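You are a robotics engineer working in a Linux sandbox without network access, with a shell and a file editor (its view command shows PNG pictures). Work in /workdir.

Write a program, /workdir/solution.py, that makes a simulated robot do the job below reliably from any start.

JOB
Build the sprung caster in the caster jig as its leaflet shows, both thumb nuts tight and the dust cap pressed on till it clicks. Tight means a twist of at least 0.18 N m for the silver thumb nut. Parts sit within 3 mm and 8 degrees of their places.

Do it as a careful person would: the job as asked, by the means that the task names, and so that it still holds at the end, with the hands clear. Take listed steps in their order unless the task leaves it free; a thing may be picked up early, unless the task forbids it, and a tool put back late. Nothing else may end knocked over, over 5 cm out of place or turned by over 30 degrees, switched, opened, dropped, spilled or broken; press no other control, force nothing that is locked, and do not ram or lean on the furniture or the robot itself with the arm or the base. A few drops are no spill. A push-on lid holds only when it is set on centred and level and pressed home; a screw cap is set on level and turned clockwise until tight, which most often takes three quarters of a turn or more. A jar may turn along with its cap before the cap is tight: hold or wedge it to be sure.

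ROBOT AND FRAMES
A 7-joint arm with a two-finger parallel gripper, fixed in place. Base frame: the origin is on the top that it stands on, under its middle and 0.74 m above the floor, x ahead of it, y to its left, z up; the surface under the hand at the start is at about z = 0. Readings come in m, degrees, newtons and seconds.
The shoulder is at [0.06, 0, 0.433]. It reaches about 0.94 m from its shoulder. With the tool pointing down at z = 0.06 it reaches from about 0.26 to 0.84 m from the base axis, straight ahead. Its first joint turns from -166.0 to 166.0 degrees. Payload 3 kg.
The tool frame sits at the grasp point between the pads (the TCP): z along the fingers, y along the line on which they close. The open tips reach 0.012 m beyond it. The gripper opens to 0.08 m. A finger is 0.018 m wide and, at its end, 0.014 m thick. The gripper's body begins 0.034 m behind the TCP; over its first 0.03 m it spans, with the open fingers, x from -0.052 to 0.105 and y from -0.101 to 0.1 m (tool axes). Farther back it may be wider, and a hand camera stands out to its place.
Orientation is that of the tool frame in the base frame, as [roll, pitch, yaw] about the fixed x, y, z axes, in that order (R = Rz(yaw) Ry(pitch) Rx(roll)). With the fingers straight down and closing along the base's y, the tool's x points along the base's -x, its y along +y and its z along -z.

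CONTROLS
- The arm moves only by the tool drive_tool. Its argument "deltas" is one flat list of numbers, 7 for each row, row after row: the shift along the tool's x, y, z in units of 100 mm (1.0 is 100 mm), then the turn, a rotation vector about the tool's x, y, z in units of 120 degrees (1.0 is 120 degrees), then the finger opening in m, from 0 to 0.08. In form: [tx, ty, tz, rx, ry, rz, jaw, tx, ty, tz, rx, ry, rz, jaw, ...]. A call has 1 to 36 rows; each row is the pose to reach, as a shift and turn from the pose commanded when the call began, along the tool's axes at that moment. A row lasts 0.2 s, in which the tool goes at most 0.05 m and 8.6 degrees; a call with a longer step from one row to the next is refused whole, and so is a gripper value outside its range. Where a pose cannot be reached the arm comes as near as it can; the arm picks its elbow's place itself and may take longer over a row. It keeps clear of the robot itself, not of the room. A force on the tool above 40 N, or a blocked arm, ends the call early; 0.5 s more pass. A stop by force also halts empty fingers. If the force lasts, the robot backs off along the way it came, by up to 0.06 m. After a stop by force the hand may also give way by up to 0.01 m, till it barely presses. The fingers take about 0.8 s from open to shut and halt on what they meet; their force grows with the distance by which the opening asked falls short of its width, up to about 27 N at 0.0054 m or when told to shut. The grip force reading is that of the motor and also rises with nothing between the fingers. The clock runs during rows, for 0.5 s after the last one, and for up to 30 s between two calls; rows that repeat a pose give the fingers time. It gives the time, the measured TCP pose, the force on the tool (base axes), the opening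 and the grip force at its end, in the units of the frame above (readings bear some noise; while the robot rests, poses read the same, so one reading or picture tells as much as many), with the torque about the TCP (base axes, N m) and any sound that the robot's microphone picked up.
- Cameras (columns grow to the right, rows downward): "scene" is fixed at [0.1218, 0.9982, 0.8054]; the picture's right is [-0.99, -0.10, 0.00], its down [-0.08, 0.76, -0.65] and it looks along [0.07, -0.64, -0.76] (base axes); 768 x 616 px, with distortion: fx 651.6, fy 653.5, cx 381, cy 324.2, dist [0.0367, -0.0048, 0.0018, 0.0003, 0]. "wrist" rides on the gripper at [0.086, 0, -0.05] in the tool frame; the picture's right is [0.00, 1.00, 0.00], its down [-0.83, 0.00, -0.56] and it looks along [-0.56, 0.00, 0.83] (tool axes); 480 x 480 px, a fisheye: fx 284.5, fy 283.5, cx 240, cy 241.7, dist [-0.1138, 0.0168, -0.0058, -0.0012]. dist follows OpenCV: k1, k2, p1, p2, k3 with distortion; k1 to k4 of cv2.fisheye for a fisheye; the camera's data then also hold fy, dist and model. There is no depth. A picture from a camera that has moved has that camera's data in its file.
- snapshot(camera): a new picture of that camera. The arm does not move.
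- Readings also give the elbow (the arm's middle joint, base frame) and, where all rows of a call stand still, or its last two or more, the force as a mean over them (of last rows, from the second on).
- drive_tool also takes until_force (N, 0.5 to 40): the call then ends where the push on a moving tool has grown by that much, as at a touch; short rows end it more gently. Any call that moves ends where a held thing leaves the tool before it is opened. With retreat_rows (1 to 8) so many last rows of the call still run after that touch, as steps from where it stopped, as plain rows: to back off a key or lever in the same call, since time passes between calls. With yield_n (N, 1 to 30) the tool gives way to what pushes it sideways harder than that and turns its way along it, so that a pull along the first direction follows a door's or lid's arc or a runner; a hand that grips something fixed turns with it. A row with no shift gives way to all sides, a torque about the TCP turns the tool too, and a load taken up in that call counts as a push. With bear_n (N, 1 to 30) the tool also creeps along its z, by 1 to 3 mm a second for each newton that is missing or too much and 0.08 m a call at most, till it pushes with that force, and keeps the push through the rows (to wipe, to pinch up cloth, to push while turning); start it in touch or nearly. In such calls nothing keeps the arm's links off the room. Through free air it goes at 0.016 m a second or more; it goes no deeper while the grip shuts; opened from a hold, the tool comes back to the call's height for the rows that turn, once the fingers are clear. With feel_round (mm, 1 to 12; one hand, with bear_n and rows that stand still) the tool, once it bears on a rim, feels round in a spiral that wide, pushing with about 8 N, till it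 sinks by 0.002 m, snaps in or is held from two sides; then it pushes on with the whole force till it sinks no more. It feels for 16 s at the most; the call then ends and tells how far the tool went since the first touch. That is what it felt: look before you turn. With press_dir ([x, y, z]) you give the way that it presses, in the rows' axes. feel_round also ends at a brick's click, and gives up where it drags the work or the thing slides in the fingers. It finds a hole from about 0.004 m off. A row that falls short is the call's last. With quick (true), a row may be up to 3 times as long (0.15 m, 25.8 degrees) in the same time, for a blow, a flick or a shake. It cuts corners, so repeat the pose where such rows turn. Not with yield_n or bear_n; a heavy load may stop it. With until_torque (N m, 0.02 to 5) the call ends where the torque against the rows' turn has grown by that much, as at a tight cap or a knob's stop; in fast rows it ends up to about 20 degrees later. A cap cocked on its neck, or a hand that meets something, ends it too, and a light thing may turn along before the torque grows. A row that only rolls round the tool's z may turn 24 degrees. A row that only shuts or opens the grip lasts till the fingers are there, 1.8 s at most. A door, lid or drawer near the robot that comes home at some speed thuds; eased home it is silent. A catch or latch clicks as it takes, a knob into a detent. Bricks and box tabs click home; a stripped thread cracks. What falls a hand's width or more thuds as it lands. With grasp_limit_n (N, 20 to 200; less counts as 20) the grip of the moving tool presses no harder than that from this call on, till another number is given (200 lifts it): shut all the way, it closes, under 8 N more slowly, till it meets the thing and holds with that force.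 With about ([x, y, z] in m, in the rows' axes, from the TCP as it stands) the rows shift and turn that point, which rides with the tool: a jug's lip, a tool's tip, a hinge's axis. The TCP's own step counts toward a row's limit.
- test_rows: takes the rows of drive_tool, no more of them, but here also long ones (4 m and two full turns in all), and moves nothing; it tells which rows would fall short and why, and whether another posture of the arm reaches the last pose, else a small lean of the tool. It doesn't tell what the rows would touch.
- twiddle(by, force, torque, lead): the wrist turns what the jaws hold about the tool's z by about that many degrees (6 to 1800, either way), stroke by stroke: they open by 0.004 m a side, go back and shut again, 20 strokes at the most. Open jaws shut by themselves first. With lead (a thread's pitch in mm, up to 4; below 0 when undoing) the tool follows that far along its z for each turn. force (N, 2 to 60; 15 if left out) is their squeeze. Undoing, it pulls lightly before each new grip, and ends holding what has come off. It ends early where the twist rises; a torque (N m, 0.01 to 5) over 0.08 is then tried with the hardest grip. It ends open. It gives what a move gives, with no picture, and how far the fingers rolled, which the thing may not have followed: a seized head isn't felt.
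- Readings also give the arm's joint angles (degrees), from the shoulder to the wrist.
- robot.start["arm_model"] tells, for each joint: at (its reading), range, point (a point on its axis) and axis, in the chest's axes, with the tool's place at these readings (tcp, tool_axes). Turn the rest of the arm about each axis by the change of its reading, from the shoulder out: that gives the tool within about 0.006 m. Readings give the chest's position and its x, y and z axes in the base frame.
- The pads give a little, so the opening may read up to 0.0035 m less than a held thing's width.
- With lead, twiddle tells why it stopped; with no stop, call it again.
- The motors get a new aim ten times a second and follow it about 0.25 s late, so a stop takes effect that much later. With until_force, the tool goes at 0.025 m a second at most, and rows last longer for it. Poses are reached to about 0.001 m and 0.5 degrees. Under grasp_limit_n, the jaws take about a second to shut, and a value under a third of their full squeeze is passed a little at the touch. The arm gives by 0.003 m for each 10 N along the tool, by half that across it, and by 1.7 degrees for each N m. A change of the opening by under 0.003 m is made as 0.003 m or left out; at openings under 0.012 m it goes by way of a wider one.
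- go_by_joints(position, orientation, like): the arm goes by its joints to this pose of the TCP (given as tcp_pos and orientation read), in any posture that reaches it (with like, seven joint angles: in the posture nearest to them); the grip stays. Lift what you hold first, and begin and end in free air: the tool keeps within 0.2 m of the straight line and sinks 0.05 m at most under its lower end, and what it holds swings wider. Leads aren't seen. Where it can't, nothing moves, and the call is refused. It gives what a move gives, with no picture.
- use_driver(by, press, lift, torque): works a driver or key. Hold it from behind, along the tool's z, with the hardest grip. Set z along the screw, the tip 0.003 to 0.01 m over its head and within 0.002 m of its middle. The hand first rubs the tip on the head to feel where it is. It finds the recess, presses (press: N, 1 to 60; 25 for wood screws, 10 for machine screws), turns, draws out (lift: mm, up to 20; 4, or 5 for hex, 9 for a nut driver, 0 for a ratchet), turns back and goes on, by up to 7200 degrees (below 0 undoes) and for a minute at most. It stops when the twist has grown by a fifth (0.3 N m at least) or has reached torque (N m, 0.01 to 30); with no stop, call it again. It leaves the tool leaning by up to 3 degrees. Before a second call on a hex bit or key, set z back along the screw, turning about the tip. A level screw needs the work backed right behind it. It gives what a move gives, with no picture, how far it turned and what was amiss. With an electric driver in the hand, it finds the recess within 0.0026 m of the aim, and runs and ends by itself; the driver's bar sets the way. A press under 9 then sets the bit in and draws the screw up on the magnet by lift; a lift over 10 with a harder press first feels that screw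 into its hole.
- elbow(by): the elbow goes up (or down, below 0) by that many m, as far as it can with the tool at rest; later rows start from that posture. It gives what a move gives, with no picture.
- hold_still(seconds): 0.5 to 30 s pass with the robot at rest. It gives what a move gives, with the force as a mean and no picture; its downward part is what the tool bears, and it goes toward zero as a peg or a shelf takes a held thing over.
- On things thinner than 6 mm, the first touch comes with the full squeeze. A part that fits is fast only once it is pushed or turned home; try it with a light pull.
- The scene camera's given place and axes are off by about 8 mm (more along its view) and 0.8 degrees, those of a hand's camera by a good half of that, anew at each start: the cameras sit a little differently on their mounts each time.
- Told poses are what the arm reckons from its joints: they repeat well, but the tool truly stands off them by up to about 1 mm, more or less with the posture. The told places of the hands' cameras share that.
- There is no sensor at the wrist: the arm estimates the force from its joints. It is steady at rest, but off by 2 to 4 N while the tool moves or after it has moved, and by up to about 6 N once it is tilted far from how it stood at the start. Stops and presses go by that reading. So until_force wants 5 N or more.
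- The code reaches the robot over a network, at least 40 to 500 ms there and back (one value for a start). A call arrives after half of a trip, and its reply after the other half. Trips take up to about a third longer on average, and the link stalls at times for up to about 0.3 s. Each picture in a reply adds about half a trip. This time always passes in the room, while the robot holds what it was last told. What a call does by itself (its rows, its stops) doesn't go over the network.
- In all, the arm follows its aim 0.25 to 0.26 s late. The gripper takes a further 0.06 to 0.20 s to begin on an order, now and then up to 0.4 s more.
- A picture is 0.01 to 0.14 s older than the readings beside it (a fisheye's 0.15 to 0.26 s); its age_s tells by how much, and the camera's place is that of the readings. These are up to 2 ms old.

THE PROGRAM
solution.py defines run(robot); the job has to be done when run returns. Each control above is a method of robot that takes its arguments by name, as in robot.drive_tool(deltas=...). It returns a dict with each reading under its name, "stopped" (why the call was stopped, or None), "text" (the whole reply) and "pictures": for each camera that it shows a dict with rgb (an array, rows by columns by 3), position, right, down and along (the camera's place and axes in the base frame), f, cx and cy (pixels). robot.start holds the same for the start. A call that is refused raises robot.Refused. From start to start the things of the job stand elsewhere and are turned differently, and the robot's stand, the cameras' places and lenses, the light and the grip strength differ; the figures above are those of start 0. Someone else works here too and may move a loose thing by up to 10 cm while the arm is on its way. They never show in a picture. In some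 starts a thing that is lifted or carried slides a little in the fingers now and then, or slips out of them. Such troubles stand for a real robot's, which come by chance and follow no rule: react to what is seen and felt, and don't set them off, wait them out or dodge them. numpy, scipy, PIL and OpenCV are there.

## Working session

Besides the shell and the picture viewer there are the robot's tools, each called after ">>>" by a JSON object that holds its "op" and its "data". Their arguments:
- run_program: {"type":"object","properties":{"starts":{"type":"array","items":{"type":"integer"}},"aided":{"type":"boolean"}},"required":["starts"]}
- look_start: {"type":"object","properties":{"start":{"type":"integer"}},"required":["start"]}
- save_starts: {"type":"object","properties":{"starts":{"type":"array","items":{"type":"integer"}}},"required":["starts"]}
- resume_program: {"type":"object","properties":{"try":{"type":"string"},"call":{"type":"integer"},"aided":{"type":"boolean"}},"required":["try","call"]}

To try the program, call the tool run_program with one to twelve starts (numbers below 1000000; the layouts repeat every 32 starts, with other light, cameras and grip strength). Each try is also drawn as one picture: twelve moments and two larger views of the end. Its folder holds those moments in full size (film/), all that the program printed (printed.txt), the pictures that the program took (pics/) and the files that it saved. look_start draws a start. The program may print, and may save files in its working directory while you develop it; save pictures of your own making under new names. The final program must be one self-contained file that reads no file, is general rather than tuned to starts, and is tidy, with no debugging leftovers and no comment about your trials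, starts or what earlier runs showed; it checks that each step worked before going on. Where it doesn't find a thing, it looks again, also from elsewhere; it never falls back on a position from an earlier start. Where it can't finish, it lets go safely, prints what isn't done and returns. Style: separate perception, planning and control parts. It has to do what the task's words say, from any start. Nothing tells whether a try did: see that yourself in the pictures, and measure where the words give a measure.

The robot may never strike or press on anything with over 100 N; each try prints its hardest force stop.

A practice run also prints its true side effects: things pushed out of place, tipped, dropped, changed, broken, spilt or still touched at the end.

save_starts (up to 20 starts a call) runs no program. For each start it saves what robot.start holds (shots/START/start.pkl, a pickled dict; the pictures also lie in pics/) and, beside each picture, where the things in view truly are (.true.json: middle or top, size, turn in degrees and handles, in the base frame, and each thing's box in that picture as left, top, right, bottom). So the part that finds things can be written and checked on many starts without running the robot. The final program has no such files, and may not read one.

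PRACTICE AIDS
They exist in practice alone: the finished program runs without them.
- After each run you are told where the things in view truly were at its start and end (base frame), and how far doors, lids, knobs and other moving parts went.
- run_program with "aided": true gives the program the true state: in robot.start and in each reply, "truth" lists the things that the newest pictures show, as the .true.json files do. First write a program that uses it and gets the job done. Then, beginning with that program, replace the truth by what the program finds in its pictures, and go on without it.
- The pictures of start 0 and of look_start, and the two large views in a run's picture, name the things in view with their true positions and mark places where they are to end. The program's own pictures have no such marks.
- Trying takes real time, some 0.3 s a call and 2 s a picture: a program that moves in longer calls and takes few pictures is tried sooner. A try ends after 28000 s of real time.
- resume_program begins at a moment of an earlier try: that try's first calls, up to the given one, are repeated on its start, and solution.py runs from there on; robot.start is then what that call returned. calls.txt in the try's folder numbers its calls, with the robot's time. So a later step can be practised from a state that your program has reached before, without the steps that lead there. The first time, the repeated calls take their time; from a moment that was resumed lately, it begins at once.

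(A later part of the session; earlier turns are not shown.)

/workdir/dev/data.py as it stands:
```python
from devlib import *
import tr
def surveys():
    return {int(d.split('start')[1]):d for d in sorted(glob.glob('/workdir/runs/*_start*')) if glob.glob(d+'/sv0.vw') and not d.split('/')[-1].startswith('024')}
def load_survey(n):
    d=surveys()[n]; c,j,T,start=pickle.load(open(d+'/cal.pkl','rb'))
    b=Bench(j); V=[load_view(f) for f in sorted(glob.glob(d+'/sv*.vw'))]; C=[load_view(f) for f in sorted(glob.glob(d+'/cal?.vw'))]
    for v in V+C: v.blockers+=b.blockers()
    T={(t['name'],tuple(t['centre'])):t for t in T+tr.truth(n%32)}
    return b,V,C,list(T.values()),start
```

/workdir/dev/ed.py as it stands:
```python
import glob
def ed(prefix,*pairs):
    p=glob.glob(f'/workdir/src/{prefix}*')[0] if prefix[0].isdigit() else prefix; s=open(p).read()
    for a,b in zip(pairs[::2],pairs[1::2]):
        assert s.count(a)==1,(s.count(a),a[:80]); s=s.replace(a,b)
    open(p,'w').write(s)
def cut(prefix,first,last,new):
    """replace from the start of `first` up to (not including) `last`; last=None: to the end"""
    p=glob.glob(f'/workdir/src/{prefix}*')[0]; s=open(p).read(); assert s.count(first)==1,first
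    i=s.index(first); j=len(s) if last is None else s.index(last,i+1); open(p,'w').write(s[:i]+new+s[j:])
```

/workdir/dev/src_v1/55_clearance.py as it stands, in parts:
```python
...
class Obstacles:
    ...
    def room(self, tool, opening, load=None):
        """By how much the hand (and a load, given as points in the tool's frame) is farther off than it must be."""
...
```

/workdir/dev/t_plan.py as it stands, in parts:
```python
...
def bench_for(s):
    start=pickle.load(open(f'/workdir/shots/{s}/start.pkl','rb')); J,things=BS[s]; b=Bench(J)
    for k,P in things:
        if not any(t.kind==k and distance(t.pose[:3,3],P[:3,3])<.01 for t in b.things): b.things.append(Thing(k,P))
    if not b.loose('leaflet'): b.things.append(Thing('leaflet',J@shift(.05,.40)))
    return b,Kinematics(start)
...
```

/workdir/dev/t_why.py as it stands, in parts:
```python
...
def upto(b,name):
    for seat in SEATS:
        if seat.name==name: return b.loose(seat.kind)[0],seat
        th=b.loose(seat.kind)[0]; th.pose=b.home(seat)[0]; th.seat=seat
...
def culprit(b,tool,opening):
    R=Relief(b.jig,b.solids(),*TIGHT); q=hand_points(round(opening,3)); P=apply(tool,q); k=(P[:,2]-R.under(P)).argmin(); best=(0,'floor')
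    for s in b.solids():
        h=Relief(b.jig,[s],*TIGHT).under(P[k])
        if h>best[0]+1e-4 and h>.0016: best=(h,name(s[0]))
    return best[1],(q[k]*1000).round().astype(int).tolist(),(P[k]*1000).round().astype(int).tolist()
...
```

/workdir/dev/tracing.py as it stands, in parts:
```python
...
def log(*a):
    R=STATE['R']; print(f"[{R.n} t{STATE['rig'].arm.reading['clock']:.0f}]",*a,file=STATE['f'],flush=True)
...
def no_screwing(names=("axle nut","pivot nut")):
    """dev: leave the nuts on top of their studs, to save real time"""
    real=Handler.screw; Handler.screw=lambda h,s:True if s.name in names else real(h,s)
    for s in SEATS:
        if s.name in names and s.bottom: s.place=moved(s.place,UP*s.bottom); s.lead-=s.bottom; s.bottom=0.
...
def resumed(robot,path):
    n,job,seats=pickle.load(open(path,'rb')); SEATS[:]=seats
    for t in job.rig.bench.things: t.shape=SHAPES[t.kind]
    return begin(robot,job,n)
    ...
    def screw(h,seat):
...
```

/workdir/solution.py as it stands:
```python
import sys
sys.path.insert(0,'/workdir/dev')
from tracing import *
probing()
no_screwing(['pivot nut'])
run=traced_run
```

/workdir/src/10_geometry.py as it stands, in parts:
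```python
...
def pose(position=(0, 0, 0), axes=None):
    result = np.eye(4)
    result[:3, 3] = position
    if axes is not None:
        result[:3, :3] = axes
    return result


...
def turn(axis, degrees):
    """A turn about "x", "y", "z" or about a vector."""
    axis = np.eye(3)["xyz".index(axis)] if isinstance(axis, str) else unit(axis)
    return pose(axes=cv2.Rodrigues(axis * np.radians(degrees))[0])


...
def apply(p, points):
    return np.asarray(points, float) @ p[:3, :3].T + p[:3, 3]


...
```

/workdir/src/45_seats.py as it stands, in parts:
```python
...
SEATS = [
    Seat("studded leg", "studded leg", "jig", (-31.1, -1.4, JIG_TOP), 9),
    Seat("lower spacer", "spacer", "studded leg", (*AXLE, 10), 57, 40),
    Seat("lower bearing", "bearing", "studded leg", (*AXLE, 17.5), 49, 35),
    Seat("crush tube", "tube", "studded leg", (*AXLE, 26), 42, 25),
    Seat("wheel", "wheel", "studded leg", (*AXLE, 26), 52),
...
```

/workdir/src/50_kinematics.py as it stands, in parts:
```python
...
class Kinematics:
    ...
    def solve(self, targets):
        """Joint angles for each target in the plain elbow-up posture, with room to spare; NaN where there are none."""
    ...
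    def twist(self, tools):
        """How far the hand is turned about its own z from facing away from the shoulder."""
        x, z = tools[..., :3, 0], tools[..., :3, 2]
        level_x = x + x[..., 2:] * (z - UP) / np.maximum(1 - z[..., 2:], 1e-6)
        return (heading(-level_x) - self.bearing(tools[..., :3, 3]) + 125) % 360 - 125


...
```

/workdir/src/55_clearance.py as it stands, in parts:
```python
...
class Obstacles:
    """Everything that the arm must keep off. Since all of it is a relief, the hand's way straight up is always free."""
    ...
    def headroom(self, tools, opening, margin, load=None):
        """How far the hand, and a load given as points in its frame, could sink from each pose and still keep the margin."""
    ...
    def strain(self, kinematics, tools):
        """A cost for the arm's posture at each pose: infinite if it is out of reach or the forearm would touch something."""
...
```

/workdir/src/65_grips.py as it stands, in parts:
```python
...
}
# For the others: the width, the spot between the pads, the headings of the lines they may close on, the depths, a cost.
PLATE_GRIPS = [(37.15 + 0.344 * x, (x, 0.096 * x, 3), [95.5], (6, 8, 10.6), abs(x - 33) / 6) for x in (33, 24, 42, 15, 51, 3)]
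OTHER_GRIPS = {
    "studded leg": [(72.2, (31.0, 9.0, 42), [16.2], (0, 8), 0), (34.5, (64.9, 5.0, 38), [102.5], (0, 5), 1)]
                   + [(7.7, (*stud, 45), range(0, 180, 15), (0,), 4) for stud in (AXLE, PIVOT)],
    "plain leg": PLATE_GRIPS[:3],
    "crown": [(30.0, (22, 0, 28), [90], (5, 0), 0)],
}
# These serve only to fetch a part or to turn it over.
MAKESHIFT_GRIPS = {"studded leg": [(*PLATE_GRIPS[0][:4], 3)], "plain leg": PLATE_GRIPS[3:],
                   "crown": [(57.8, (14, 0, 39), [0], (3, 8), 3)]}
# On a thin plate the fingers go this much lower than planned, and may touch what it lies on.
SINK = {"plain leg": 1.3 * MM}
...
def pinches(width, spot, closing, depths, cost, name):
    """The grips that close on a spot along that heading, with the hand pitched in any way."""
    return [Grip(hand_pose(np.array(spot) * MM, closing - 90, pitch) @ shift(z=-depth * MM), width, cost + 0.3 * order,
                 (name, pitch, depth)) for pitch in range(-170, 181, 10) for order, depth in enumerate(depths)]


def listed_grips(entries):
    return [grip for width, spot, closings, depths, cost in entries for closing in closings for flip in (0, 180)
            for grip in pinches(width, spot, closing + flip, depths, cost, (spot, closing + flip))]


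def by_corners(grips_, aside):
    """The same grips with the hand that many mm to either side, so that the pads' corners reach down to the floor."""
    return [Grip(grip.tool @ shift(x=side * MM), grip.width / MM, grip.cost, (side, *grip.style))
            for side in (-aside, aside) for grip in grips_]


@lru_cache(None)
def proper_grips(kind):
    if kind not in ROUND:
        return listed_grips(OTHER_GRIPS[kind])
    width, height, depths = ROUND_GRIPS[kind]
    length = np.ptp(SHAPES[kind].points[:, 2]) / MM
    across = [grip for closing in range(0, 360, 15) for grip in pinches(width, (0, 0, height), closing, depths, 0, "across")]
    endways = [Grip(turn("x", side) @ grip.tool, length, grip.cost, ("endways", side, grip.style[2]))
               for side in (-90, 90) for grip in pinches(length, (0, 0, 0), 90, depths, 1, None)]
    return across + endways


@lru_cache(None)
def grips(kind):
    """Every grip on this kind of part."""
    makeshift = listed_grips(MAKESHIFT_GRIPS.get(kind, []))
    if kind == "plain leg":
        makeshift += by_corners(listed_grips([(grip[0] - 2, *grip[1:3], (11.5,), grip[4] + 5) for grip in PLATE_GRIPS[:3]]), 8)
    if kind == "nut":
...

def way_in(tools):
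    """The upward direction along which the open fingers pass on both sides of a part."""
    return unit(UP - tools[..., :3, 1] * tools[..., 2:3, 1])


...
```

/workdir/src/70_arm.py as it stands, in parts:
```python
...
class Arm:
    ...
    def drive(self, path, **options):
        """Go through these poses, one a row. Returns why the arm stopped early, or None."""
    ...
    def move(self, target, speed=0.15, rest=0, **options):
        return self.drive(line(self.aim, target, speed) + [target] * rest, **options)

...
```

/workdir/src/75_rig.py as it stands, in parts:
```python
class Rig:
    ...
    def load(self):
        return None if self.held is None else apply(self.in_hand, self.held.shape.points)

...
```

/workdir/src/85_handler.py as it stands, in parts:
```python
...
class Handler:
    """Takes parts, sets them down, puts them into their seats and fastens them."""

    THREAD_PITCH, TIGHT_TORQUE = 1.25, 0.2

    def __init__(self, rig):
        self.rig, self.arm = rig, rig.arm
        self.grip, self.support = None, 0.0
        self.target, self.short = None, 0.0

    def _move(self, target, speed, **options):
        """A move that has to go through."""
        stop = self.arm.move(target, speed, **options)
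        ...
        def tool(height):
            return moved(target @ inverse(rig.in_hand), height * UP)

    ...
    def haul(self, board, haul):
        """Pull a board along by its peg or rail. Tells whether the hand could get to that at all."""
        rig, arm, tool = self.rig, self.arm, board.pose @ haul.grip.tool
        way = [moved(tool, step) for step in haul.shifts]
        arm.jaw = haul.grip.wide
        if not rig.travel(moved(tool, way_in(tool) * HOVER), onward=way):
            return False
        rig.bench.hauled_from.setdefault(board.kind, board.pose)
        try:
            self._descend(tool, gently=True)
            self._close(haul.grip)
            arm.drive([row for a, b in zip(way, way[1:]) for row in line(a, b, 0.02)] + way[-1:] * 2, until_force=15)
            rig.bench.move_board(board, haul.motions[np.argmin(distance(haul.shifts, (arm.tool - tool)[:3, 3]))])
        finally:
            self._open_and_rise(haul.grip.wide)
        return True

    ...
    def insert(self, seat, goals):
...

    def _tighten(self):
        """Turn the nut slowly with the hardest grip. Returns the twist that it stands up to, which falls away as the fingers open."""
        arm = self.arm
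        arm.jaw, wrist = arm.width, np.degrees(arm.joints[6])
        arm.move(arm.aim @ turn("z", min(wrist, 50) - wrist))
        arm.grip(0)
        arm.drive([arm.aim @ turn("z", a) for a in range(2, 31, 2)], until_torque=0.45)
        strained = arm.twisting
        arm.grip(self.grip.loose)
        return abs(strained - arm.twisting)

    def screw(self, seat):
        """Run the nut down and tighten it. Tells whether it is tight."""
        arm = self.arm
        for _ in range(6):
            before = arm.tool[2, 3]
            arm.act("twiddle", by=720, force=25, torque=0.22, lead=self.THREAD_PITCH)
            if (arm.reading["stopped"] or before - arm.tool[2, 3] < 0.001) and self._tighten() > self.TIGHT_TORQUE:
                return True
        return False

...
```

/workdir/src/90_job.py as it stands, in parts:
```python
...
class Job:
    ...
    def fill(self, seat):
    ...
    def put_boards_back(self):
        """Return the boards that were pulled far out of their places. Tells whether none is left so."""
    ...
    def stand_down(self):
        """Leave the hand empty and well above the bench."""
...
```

View /workdir/dev/v.png

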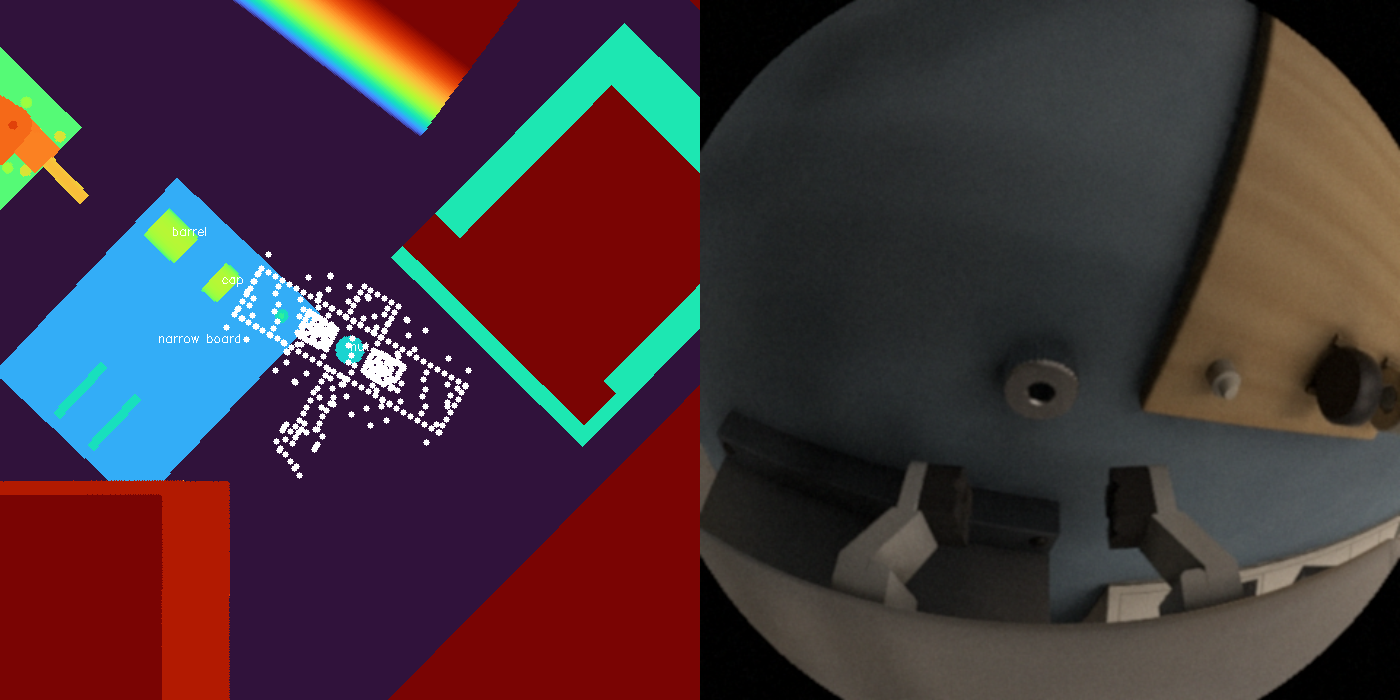

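```bash
cd /workdir/dev; cat > e2.py <<'EOF'
from ed import *
cut('85','    def _tighten(self):','    def screw(self, seat):','''    def _tighten(self):
        """Turn the nut a little at a time with the hardest grip. Returns the twist that it has stood up to at least twice."""
        arm = self.arm
        arm.jaw, wrist, twists = arm.width, np.degrees(arm.joints[6]), []
        arm.move(arm.aim @ turn("z", min(wrist, 50) - wrist))
        arm.grip(0)
        for _ in range(6):
            arm.drive([arm.aim @ turn("z", angle) for angle in (1, 2, 3)])
            twists.append(arm.twisting)
        arm.grip(self.grip.loose)
        return arm.twisting - sorted(twists)[1]

''')
ed('85','TIGHT_TORQUE = 1.25, 0.2\n','TIGHT_TORQUE = 1.25, 0.25\n','+ way[-1:] * 2, until_force=15)','+ way[-1:] * 2, until_force=26)')
cut('65','PLATE_GRIPS = [','OTHER_GRIPS = {','')
ed('65','''    "plain leg": PLATE_GRIPS[:3],
''','','''MAKESHIFT_GRIPS = {"studded leg": [(*PLATE_GRIPS[0][:4], 3)], "plain leg": PLATE_GRIPS[3:],
                   "crown": [(57.8, (14, 0, 39), [0], (3, 8), 3)]}
''','''CROWN_LENGTHWISE = (57.8, (14, 0, 39), [0], (3, 8), 3)
''','''# These serve only to fetch a part or to turn it over.
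''','','# For the others: the','# For the studded leg and the crown: the')
cut('65','@lru_cache(None)\ndef proper_grips','    width, height, depths = ROUND_GRIPS[kind]\n    length','''def plate_grips(spots, depths, cost=0, aside=0):
    """Grips across a leg's plate, so many mm from the axle. It tapers, and squirts out if it is met by the pads' very tips."""
    def bites(tool):
        leading_corner = apply(tool, (0.009 * np.sign(tool[0, 0]), 0, FINGER_TIP))
        return tool[0, 2] < 0.01 or (tool[0, 2] < 0.7 and (leading_corner[2] - 0.003) * np.sign(tool[2, 2]) > -0.0003)

    found = listed_grips([(37.15 + 0.344 * x - aside / 4, (x, 0.096 * x, 3), [95.5], depths, cost + abs(x - 33) / 6) for x in spots])
    return [grip for grip in (by_corners(found, aside) if aside else found) if bites(grip.tool)]


@lru_cache(None)
def proper_grips(kind):
    """The grips in which a part can be put into its seat."""
    if kind == "plain leg":
        return plate_grips((33, 24, 42), (6, 8, 10.6))
    if kind not in ROUND:
        return listed_grips(OTHER_GRIPS[kind])
''')
cut('65','@lru_cache(None)\ndef grips(kind)','def way_in','''@lru_cache(None)
def grips(kind):
    """Every grip on this kind of part, with those that serve only to fetch it or to turn it over."""
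    makeshift = []
    if kind == "studded leg":
        makeshift = plate_grips((33,), (6, 8, 10.6), 3)
    if kind == "plain leg":
        makeshift = plate_grips((15, 51, 3, -3), (4, 6, 8, 10.6)) + plate_grips((33, 24, 42), (11.5,), 5, aside=8)
    if kind == "crown":
        makeshift = listed_grips([CROWN_LENGTHWISE])
    if kind == "nut":
        width, height, _ = ROUND_GRIPS[kind]
        makeshift = by_corners([grip for closing in range(0, 360, 15)
                                for grip in pinches(width, (0, 0, height), closing, (11,), 1, "across")], 6)
    return proper_grips(kind) + makeshift


''')
EOF
python e2.py; cat build.py; cat lib.py; python build.py dev; (python t_plan.py $(seq 0 15) > p1.txt &  python t_plan.py $(seq 16 31) > p2.txt; wait); cat p1.txt p2.txt | grep -o -e '^[0-9]* ' -e 'plain leg:[^;]*' | tr '\n' ' ' | sed 's/ \([0-9]\+\)  /\n\1 /g'
```

```text
"""python build.py [dev|noscrew|final]: write /workdir/solution.py"""
import glob,sys
mode=sys.argv[1]
if mode=='final':
    text=open('/workdir/dev/header.txt').read()+''.join(open(f).read() for f in sorted(glob.glob('/workdir/src/*.py')))
else:
    text="import sys\nsys.path.insert(0,'/workdir/dev')\nfrom tracing import *\n"+{'noscrew':"no_screwing()\n",'probe':"probing()\nno_screwing(['pivot nut'])\n",'onenut':"no_screwing(['pivot nut'])\n"}.get(mode,"")+"run=traced_run\n"
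open('/workdir/solution.py','w').write(text)
import glob,pickle,sys,time,json
sys.path.insert(0,'/workdir/dev')
for _f in sorted(glob.glob('/workdir/src/*.py')):
    exec(compile(open(_f).read(),_f,'exec'))
from mont import mont
np.set_printoptions(precision=4,suppress=True,linewidth=170)
MOUNT0=pose([0.086,0,-0.05],np.array([[0,1,0],[-0.8267,0,-0.5625],[-0.5625,0,0.8267]]).T)
def handmask(v):
    yy,xx=np.mgrid[:480,:480]
    v.usable[(np.hypot(xx-240,yy-241)>262)|(yy>400)]=0
def lv(f,corr=np.eye(4),cam='wrist',fing=True):
    o=pickle.load(open(f,'rb')); v=View(o['pictures'][cam],corr); v.o=o
    if cam=='wrist':
        handmask(v)
        if fing: v.usable[315:,50:160]=0; v.usable[315:,330:440]=0
    return v
def draw(v,items,size=120,sc=4,centre=None,gamma=0.7):
    px=[edges_in_view(s,v,inverse(v.pose)@p)[1] for s,p in items]
    allp=np.vstack(px)
    c=centre if centre is not None else ((allp.min(0)+allp.max(0))/2 if len(allp) else v.project(items[0][1][:3,3]))
    o=np.array(c)-size/2
    M=np.array([[sc,0,-o[0]*sc],[0,sc,-o[1]*sc]],float)
    im=cv2.warpAffine(np.ascontiguousarray(v.rgb[:,:,::-1]),M,(int(size*sc),int(size*sc)),flags=cv2.INTER_CUBIC)
    im=(255*(im/255.)**gamma).astype(np.uint8)
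    for k,p in enumerate(px):
        for q in p: cv2.circle(im,tuple(np.round((q-o)*sc*16).astype(int).tolist()),16,[(0,255,0),(255,0,255),(0,255,255),(255,255,0)][k%4],-1,cv2.LINE_AA,4)
    return im
def bundle(build,par,sig,views,place,reaches=(8,6,4,3,2,2,2),pv=None):
    """fit shape parameters too. build(par)->Shape, place(par,k,view)->in_camera"""
    par=np.array(par,float);p0=par.copy();sig=np.array(sig,float)
    for reach in reaches:
        S=build(par);h=np.minimum(sig*1e-3,1e-3)
        Ss=[build(par+h*e).points for e in np.eye(len(par))]
        J=[];r=[];w=[];vi=[]
        for k,v in enumerate(views):
            idx,px,n,wt=edges_in_view(S,v,place(par,k,v))
            if not len(idx): continue
            off,cl=nearest_edges(v,px,n,reach)
            J.append(np.column_stack([((v.pixel_of(apply(place(par+h*e,k,v),P[idx]))-px)*n).sum(1)/hh for e,P,hh in zip(np.eye(len(par)),Ss,h)]))
            r.append(off);w.append(wt*cl);vi.append(np.full(len(off),k))
        J=np.vstack(J);r=np.concatenate(r);w=np.concatenate(w);vi=np.concatenate(vi);d=np.zeros(len(par));sc=max(.25*reach,.45)
        for _ in range(6):
            t=w/(1+((r-J@d)/sc)**2);H=J.T@(J*t[:,None])+np.diag(sig**-2.)
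            d=np.linalg.solve(H,J.T@(t*r)-(par-p0)/sig**2)
        par+=d
    e=r-J@d
    print('rms per view',np.round([np.sqrt(np.average(np.minimum(e[vi==k]**2,1),weights=w[vi==k]+1e-9)) for k in np.unique(vi)],2))
    return par,np.sqrt(np.diag(np.linalg.inv(H)))
0  plain leg:(-10,6)w49 c4.6
1 plain leg:(0,10.6)w52 c3.7
2 3 
4 5 
6 7 
8 plain leg:park((-10,10.6)w36,t0)(0,10.6)w49 c1.2
9 10 
11 plain leg:haul(w12 [44. 56.] n6 off45/15)2s (-10,6)w49 c4.0
12 13 
14 15 
16 plain leg:park((10,10.6)w38,t0)(0,10.6)w49 c1.2 7s
17 plain leg:haul(w12 [69. 77.] n7 off69/22)2s (0,10.6)w45 c3.4
18 plain leg:park((-40,11.5)-8,t10)(0,10.6)w49 c1.8 7s
19 20 
21 plain leg:haul(w12 [-97. -89.] n9 off122/14)1s (0,10.6)w52 c5.3
22 23  plain leg:haul(w12 [103. -49.] n8 off97/18)2s (0,10.6)w49 c1.8
24 plain leg:haul(w12 [122.  51.] n10 off76/30)0s park((-30,11.5)8,t10)(0,10.6)w49 c3.3
25 26 
27 plain leg:haul(w12 [108.  86.] n10 off89/30)2s (0,10.6)w49 c1.8
28 29 
30 plain leg:0s**NONE0** at [0.17  0.206 0.021]
31 
```

```bash
cd /workdir/dev; sed -i 's/np.sign(tool\[2, 2\]) > -0.0003/np.sign(tool[2, 2]) > -0.0012/' ../src/65_grips.py; cat > t_x.py <<'EOF'
from t_why import *
for s in (30,16,8):
    b,kin=bench_for(s); th,seat=upto(b,'plain leg'); O=Obstacles(b)
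    G=plate_grips((33,24,15,3,-3,-7),(2,4,6,8,10.6)); G=[g for g in G if abs(g.style[1])<=60]
    T=np.array([th.pose@g.tool for g in G]); room=O.headroom(T,[g.wide for g in G],TIGHT); ik=np.isfinite(kin.solve(T)[:,0]); st=O.strain(kin,T)
    print(s,th.middle)
    for k in sorted(np.flatnonzero(ik),key=lambda k:-room[k])[:9]:
        g=G[k]; print('  ',g.style[0][0][0],g.style[0][1],g.style[1:],f'zx{g.tool[0,2]:.2f} room{room[k]*1000:.1f} strain{st[k]:.1f} twist{kin.twist(T[k]):.0f}',culprit(b,T[k],g.wide))
EOF
python t_x.py
```

```text
30 [0.1696 0.2064 0.0209]
   -7 275.5 (30, 8) zx0.50 room1.4 strain0.1 twist24 ('narrow board', [-9, -38, 12], [203, 253, 13])
   -3 275.5 (30, 8) zx0.50 room0.8 strain0.1 twist25 ('narrow board', [6, 28, 12], [138, 234, 20])
   -7 275.5 (30, 6) zx0.50 room-0.3 strain0.1 twist24 ('narrow board', [-9, -38, 12], [203, 252, 11])
   -3 275.5 (30, 6) zx0.50 room-0.9 strain0.1 twist25 ('narrow board', [6, 24, 12], [142, 233, 19])
   -3 275.5 (40, 6) zx0.64 room-1.1 strain0.1 twist25 ('narrow board', [-9, -38, 12], [204, 246, 10])
   -7 275.5 (40, 6) zx0.64 room-1.1 strain0.1 twist24 ('narrow board', [-9, -38, 12], [203, 250, 10])
   -7 275.5 (30, 4) zx0.50 room-2.1 strain0.1 twist25 ('narrow board', [-9, -38, 12], [203, 251, 9])
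   -3 275.5 (40, 4) zx0.64 room-2.6 strain0.1 twist25 ('narrow board', [-9, -38, 12], [204, 245, 9])
   -7 275.5 (40, 4) zx0.64 room-2.6 strain0.1 twist25 ('narrow board', [-9, -38, 12], [204, 249, 9])
16 [0.2317 0.0039 0.0209]
   -7 95.5 (-10, 10.6) zx0.17 room6.5 strain0.1 twist219 ('narrow board', [9, -38, 12], [232, 67, 18])
   -7 275.5 (10, 10.6) zx0.17 room6.5 strain0.0 twist39 ('narrow board', [-9, -38, 12], [290, 18, 18])
   -7 95.5 (-10, 8) zx0.17 room3.9 strain0.1 twist219 ('narrow board', [9, -38, 12], [232, 67, 15])
   -7 275.5 (10, 8) zx0.17 room3.9 strain0.0 twist39 ('narrow board', [-9, -38, 12], [290, 18, 15])
   -7 95.5 (-20, 8) zx0.34 room2.6 strain0.2 twist219 ('narrow board', [9, -38, 12], [231, 66, 14])
   -7 275.5 (20, 8) zx0.34 room2.6 strain0.1 twist39 ('narrow board', [-9, -38, 12], [289, 17, 14])
   -7 95.5 (-10, 6) zx0.17 room2.0 strain0.1 twist219 ('narrow board', [9, -38, 12], [232, 67, 13])
   -7 275.5 (10, 6) zx0.17 room2.0 strain0.0 twist39 ('narrow board', [-9, -38, 12], [289, 17, 13])
   -3 95.5 (-10, 10.6) zx0.17 room1.7 strain0.1 twist219 ('narrow board', [-9, -31, 12], [223, 46, 21])
8 [0.8835 0.1355 0.0209]
   -7 95.5 (-10, 10.6) zx0.17 room6.5 strain0.0 twist9 ('narrow board', [9, -38, 12], [850, 82, 18])
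   -7 275.5 (10, 10.6) zx0.17 room6.5 strain0.0 twist189 ('narrow board', [-9, -38, 12], [827, 154, 18])
   -7 95.5 (-10, 8) zx0.17 room3.9 strain0.0 twist9 ('narrow board', [9, -38, 12], [850, 82, 15])
   -7 275.5 (10, 8) zx0.17 room3.9 strain0.0 twist189 ('narrow board', [-9, -38, 12], [827, 154, 15])
   -7 95.5 (-20, 8) zx0.34 room2.6 strain0.0 twist9 ('narrow board', [9, -38, 12], [851, 82, 14])
   -7 275.5 (20, 8) zx0.34 room2.6 strain0.0 twist189 ('narrow board', [-9, -38, 12], [828, 155, 14])
   -7 95.5 (-10, 6) zx0.17 room2.0 strain0.0 twist9 ('narrow board', [9, -38, 12], [850, 82, 13])
   -7 275.5 (10, 6) zx0.17 room2.0 strain0.0 twist189 ('narrow board', [-9, -38, 12], [827, 155, 13])
   -3 95.5 (-10, 10.6) zx0.17 room1.7 strain0.0 twist9 ('narrow board', [-9, -31, 12], [869, 95, 21])
```

```bash
cd /workdir/dev; cat harness.py; cat > res.py <<'EOF'
"""python res.py RUN FIRST LAST [noscrew]: solution.py that goes on from a checkpoint; prints the call to resume at"""
import sys,pickle
run,first,last=sys.argv[1],int(sys.argv[2]),int(sys.argv[3])
ck=f'/workdir/runs/{run}/ck{first:02d}.pkl'
open('/workdir/solution.py','w').write(f'''import sys
sys.path.insert(0,'/workdir/dev')
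from tracing import *
def run(robot):
    job=resumed(robot,{ck!r})
    fresh={{}}; exec(open('/workdir/src/45_seats.py').read(),vars(lib).copy(),fresh)
    for s,f in zip(SEATS,fresh['SEATS']): s.__dict__.update(f.__dict__)
    {'no_screwing()' if 'noscrew' in sys.argv else ''}
    try:
        for seat in SEATS[{first}:{last}+1]:
            job.fill(seat); job.put_boards_back()
        print('done')
    except Exception: log(traceback.format_exc()); print(traceback.format_exc()[-300:])
    job.stand_down(); log('END')
''')
import lib
print('call',pickle.load(open(ck,'rb'))[0])
EOF
python res.py 043_start254 9 10
```

```text
from devlib import *
import os
class Counted:
    def __init__(s,robot,n=0):
        s._r=robot; s.n=n; s.start=robot.start; s.Refused=robot.Refused; s.truth={}; s.verbose=False; s._see(robot.start)
    def _see(s,r):
        if r.get('truth'): s.last_truth=r['truth']
    def __getattr__(s,name):
        if name.startswith('_') or name=='last_truth': raise AttributeError(name)
        f=getattr(s._r,name)
        def g(**k):
            s.n+=1; r=f(**k); s._see(r)
            if s.verbose and name not in('snapshot','test_rows'):
                t=r['text'].split('\n'); t=[l for l in t if not l.startswith(('tcp_pos','orientation','joint','elbow','chest','wrist_force','moment','gripper_','clock','truth'))]
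                print(f"  [{s.n}] {name} F={np.round(r['wrist_force'],1)} w={r['gripper_width']*1000:.1f} {' | '.join(t)[:260]}")
            return r
        return g
def checkpoint(obj,rig,tag):
    robot=rig.arm.robot; rig.arm.robot=None
    try: pickle.dump((robot.n,obj),open(f'ck_{tag}.pkl','wb'))
    finally: rig.arm.robot=robot
    print('checkpoint',tag,'call',robot.n)
def p6(P): return f"{np.round(P[:3,3]*1000,2)} {np.round(rotation_vector(P),2)}"
call 418
```

>>> {"op": "resume_program", "data": {"try": "043_start254", "call": 418, "aided": true}}

```text
start 254: the program ran to its end; ended at 1006 s after 115 calls; force stops 0; side effects: none; picture: runs/044_start254/film.png
truly, at the start (base frame, m): studded fork leg middle [0.185, 0.765, 0.05], turned 72.0 degrees; plain fork leg middle [0.169, 0.206, 0.021], turned -94.0 degrees; gold axle spacer middle [0.257, 0.775, 0.022], turned -105.0 degrees; blue-sealed bearing middle [0.325, 0.757, 0.022], turned -105.0 degrees; gold axle spacer middle [0.243, 0.722, 0.022], turned -105.0 degrees; blue-sealed bearing middle [0.311, 0.704, 0.022], turned -105.0 degrees; black crush tube middle [0.144, 0.658, 0.023], turned -105.0 degrees; yellow urethane wheel middle [0.326, 0.638, 0.025], turned 162.0 degrees; green bumper middle [0.1, 0.443, 0.02], turned -121.0 degrees; fork crown middle [0.238, 0.205, 0.03], turned 108.0 degrees; stem barrel middle [0.316, 0.251, 0.026], turned -108.0 degrees; silver thumb nut middle [0.311, 0.375, 0.008], turned -175.0 degrees; silver thumb nut middle [0.152, 0.327, 0.008], turned -44.0 degrees; black dust cap middle [0.312, 0.192, 0.026], turned 93.0 degrees; caster leaflet middle [0.538, 0.329, 0.133], turned -101.0 degrees; wide caster kitting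 board middle [0.237, 0.698, 0.012], turned -105.0 degrees
truly, at the end (base frame, m): studded fork leg middle [0.232, 0.442, 0.06], turned -92.0 degrees; plain fork leg middle [0.232, 0.441, 0.077], turned -92.0 degrees; yellow urethane wheel middle [0.227, 0.474, 0.054], turned 37.0 degrees; green bumper middle [0.216, 0.406, 0.054], turned -82.0 degrees; fork crown middle [0.243, 0.375, 0.054], turned -89.0 degrees; stem barrel middle [0.316, 0.251, 0.026], turned -134.0 degrees; silver thumb nut middle [0.031, 0.444, 0.008], turned -67.0 degrees; silver thumb nut middle [0.227, 0.474, 0.089], turned -1.0 degrees; black dust cap middle [0.312, 0.192, 0.026], turned 96.0 degrees; wide caster kitting board middle [0.237, 0.698, 0.012], turned -105.0 degrees; narrow caster kitting board middle [0.238, 0.202, 0.012], turned -94.0 degrees; caster leaflet middle [0.538, 0.329, 0.133], turned -101.0 degrees
done
```

```bash
cd /workdir/dev; W=200 ./lg 044_start254 '===== plain leg' 60 | grep -v -e track_board
```

```text
[418 t677] ===== plain leg real 692 cpu 1 peak 101MB now 101
[421 t681] track plain leg v421 True d[0.1 -0. -0.2] r[0. 0. -0.] s0.90 TRUE[0.3 0.1 0.3] 
[421 t681] inspect plain leg v421 d[-0.1 -0.4 -0.2] r[0. 0. -0.1] at [168.7 205.9 20.7] steady True s0.89 TRUE[0.3 0.1 0.3] 
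[424 t685] track plain leg v421,424 True d[0.2 0.2 -0.] r[0.2 -0. 0.] s0.86 TRUE[0.1 -0.1 0.3] 
[426 t691] _descend lag [0.4 0.1 0.6] aim [0. 0. 0.] F[-1.5 -0.6 1.6] 
[427 t691] track plain leg v421,424,427 True d[-0.2 -0.1 0.] r[0. 0.2 -0.] s0.83 TRUE[0.3 -0.1 0.3] 
[429 t693] track_in_hand v429 d[0.3 0.2 0.] r[-0.2 -0. 0.8] s0.81 TRUE[-0.1 0.2 0.2] 
[429 t693] grasp plain leg True style (((-3, -0.28800000000000003, 3), 275.5), 30, 8) w34.6 twist 25 lean 30 (16s)
[429 t693] way_out d[30. 0. 5.] r[-0. -0. -0.] 
[436 t704] _look_at_load v436 d[-0. -0.4 0.3] r[-0.2 -1. 0.1] s0.84 
[441 t713] park done (16s)
[447 t720] inspect plain leg v444,447 d[-0.5 0.3 -7.2] r[-8.1 -5.7 0.] at [28.6 455.9 2.9] steady True s0.9 TRUE[0.4 0.1 0.1] (10s)
[451 t728] track plain leg v444,447,451 True d[0. 0. -0.1] r[-0.1 0.2 -0.] s0.91 TRUE[0.4 0.1 0.2] 
[453 t733] _descend lag [0.3 -0.3 -0.1] aim [0. 0. 0.] F[-0.3 -2.5 1.5] 
[454 t733] track plain leg v444,447,451,454 True d[0. -0. 0.1] r[-0. -0.1 -0.] s0.89 TRUE[0.3 0.1 0.1] 
[456 t735] track_in_hand v456 d[-0.1 -0.2 -0.] r[0.1 0. -0.] s0.90 TRUE[0.2 -0.1 0.1] 
[456 t735] grasp plain leg True style (((33, 3.168, 3), 275.5), 0, 10.6) w47.7 twist 30 lean 0 (18s)
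[461 t741] _look_at_load v461 d[0. 0.4 0.3] r[0.1 -0.1 0.1] s0.82 
[461 t741] track_assembly v461 d[-0.1 -0.6 -0.] r[-0. -0. -0.3] T 
[465 t750] push plain leg True gap 0.3 short 0 twist 25 F[0.1 -1.1 3.2] (22s)
[469 t755] track_assembly v469 d[-0.4 -0.1 0.] r[0. 0. 0.2] T 
[469 t755] gap_in_seat plain leg v469 gap -0.4 d[0.2 -0.1 -0.4] r[-0.3 -0.2 -0.1] s0.85 TRUE[0.6 0.1 0.6] tilt 1 
[469 t755] ===== axle nut real 810 cpu 8 peak 281MB now 145
[475 t762] inspect nut v472,475 d[-0.1 -0.5 0.] r[0. 0. 1.] at [310.7 375. 7.8] steady True s0.77 TRUE[0.3 0. 0.2] (10s)
[479 t770] track nut v472,475,479 True d[-0.2 0.2 -0.1] r[0. 0.3 0.5] s0.68 TRUE[0.4 -0.2 0.3] 
[481 t774] _descend lag [0.4 -0. 0.1] aim [0. 0. 0.] F[0. -1.3 0.7] 
[482 t774] track nut v472,475,479,482 True d[-0.2 0.1 0.3] r[0. 0.4 -0.2] s0.61 TRUE[0.7 -0.3 -0.] 
[484 t777] track_in_hand v484 d[0.1 0.9 -0.] r[-0. 0.1 -0.1] s0.65 TRUE[0.9 -0.9 -0.1] 
[484 t777] grasp nut True style ('across', 10, 5) w25.0 twist -40 lean 10 (18s)
[489 t785] _look_at_load v489 d[-0. -0.9 -0.3] r[-0. 0.5 -0.] s0.74 
[491 t790] drive stopped in row 10: the force on the tool changed by as much as was ask F[-1.3 -2.2 0.3] w25.0 {'until_force': 6}  
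[494 t794] park done (20s)
[500 t800] inspect nut v497,500 d[-0.4 -0.6 -0.] r[0. 0. 119.1] at [151.9 327. 7.8] steady True s0.69 TRUE[0.1 0. 0.2] (11s)
[503 t805] track nut v497,500,503 True d[-0.3 0.1 -0.1] r[-0.1 0.1 0.1] s0.69 TRUE[0.4 -0. 0.3] 
[505 t810] _descend lag [0.5 -0.4 -0.5] aim [0. 0. 0.] F[-0.8 -0.1 2.1] 
[506 t810] track nut v497,500,503,506 True d[-0.2 -0.2 0.4] r[-0.1 0.3 -0.6] s0.59 TRUE[0.5 0.2 -0.1] 
[508 t812] track_in_hand v508 d[0. 0.9 -0.] r[0.1 0. -0.1] s0.64 TRUE[0.7 -0. -0.1] 
[508 t812] grasp nut True style ('across', 0, 5) w24.6 twist -29 lean 0 (15s)
[513 t818] _look_at_load v513 d[-0. -0.5 0.2] r[-0. 0.1 0.] s0.66 
[513 t818] track_assembly v513 d[-0.4 0.2 0.] r[-0. 0. 0.1] T 
[516 t824] push axle nut True gap 8.4 short 0 twist 19 F[-1.7 -3.3 9.3] (24s)
[517 t876] act twiddle 720.0 None z100.5 j7 -2 (262s)
[518 t928] act twiddle 720.0 None z98.0 j7 -2 (236s)
[519 t987] act twiddle 701.0 the twist at the wrist rose to the torque asked for z96.6 j7 -2 (285s)
[528 t999] _tighten 0.342 now -0.100 (78s)
[532 t1003] track_assembly v532 d[0.7 -0.4 0.1] r[0. -0.1 -0.5] T 
[532 t1003] gap_in_seat axle nut v532 gap 0.8 d[0.3 -0. 0.8] r[-0. 0.1 -0.] s0.67 TRUE[0.7 0.1 0.5] 
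[533 t1006] END
```

```bash
cd /workdir/dev; python build.py noscrew; pgrep -af guard; tail -2 mem.log
```

```text
(no output)
```

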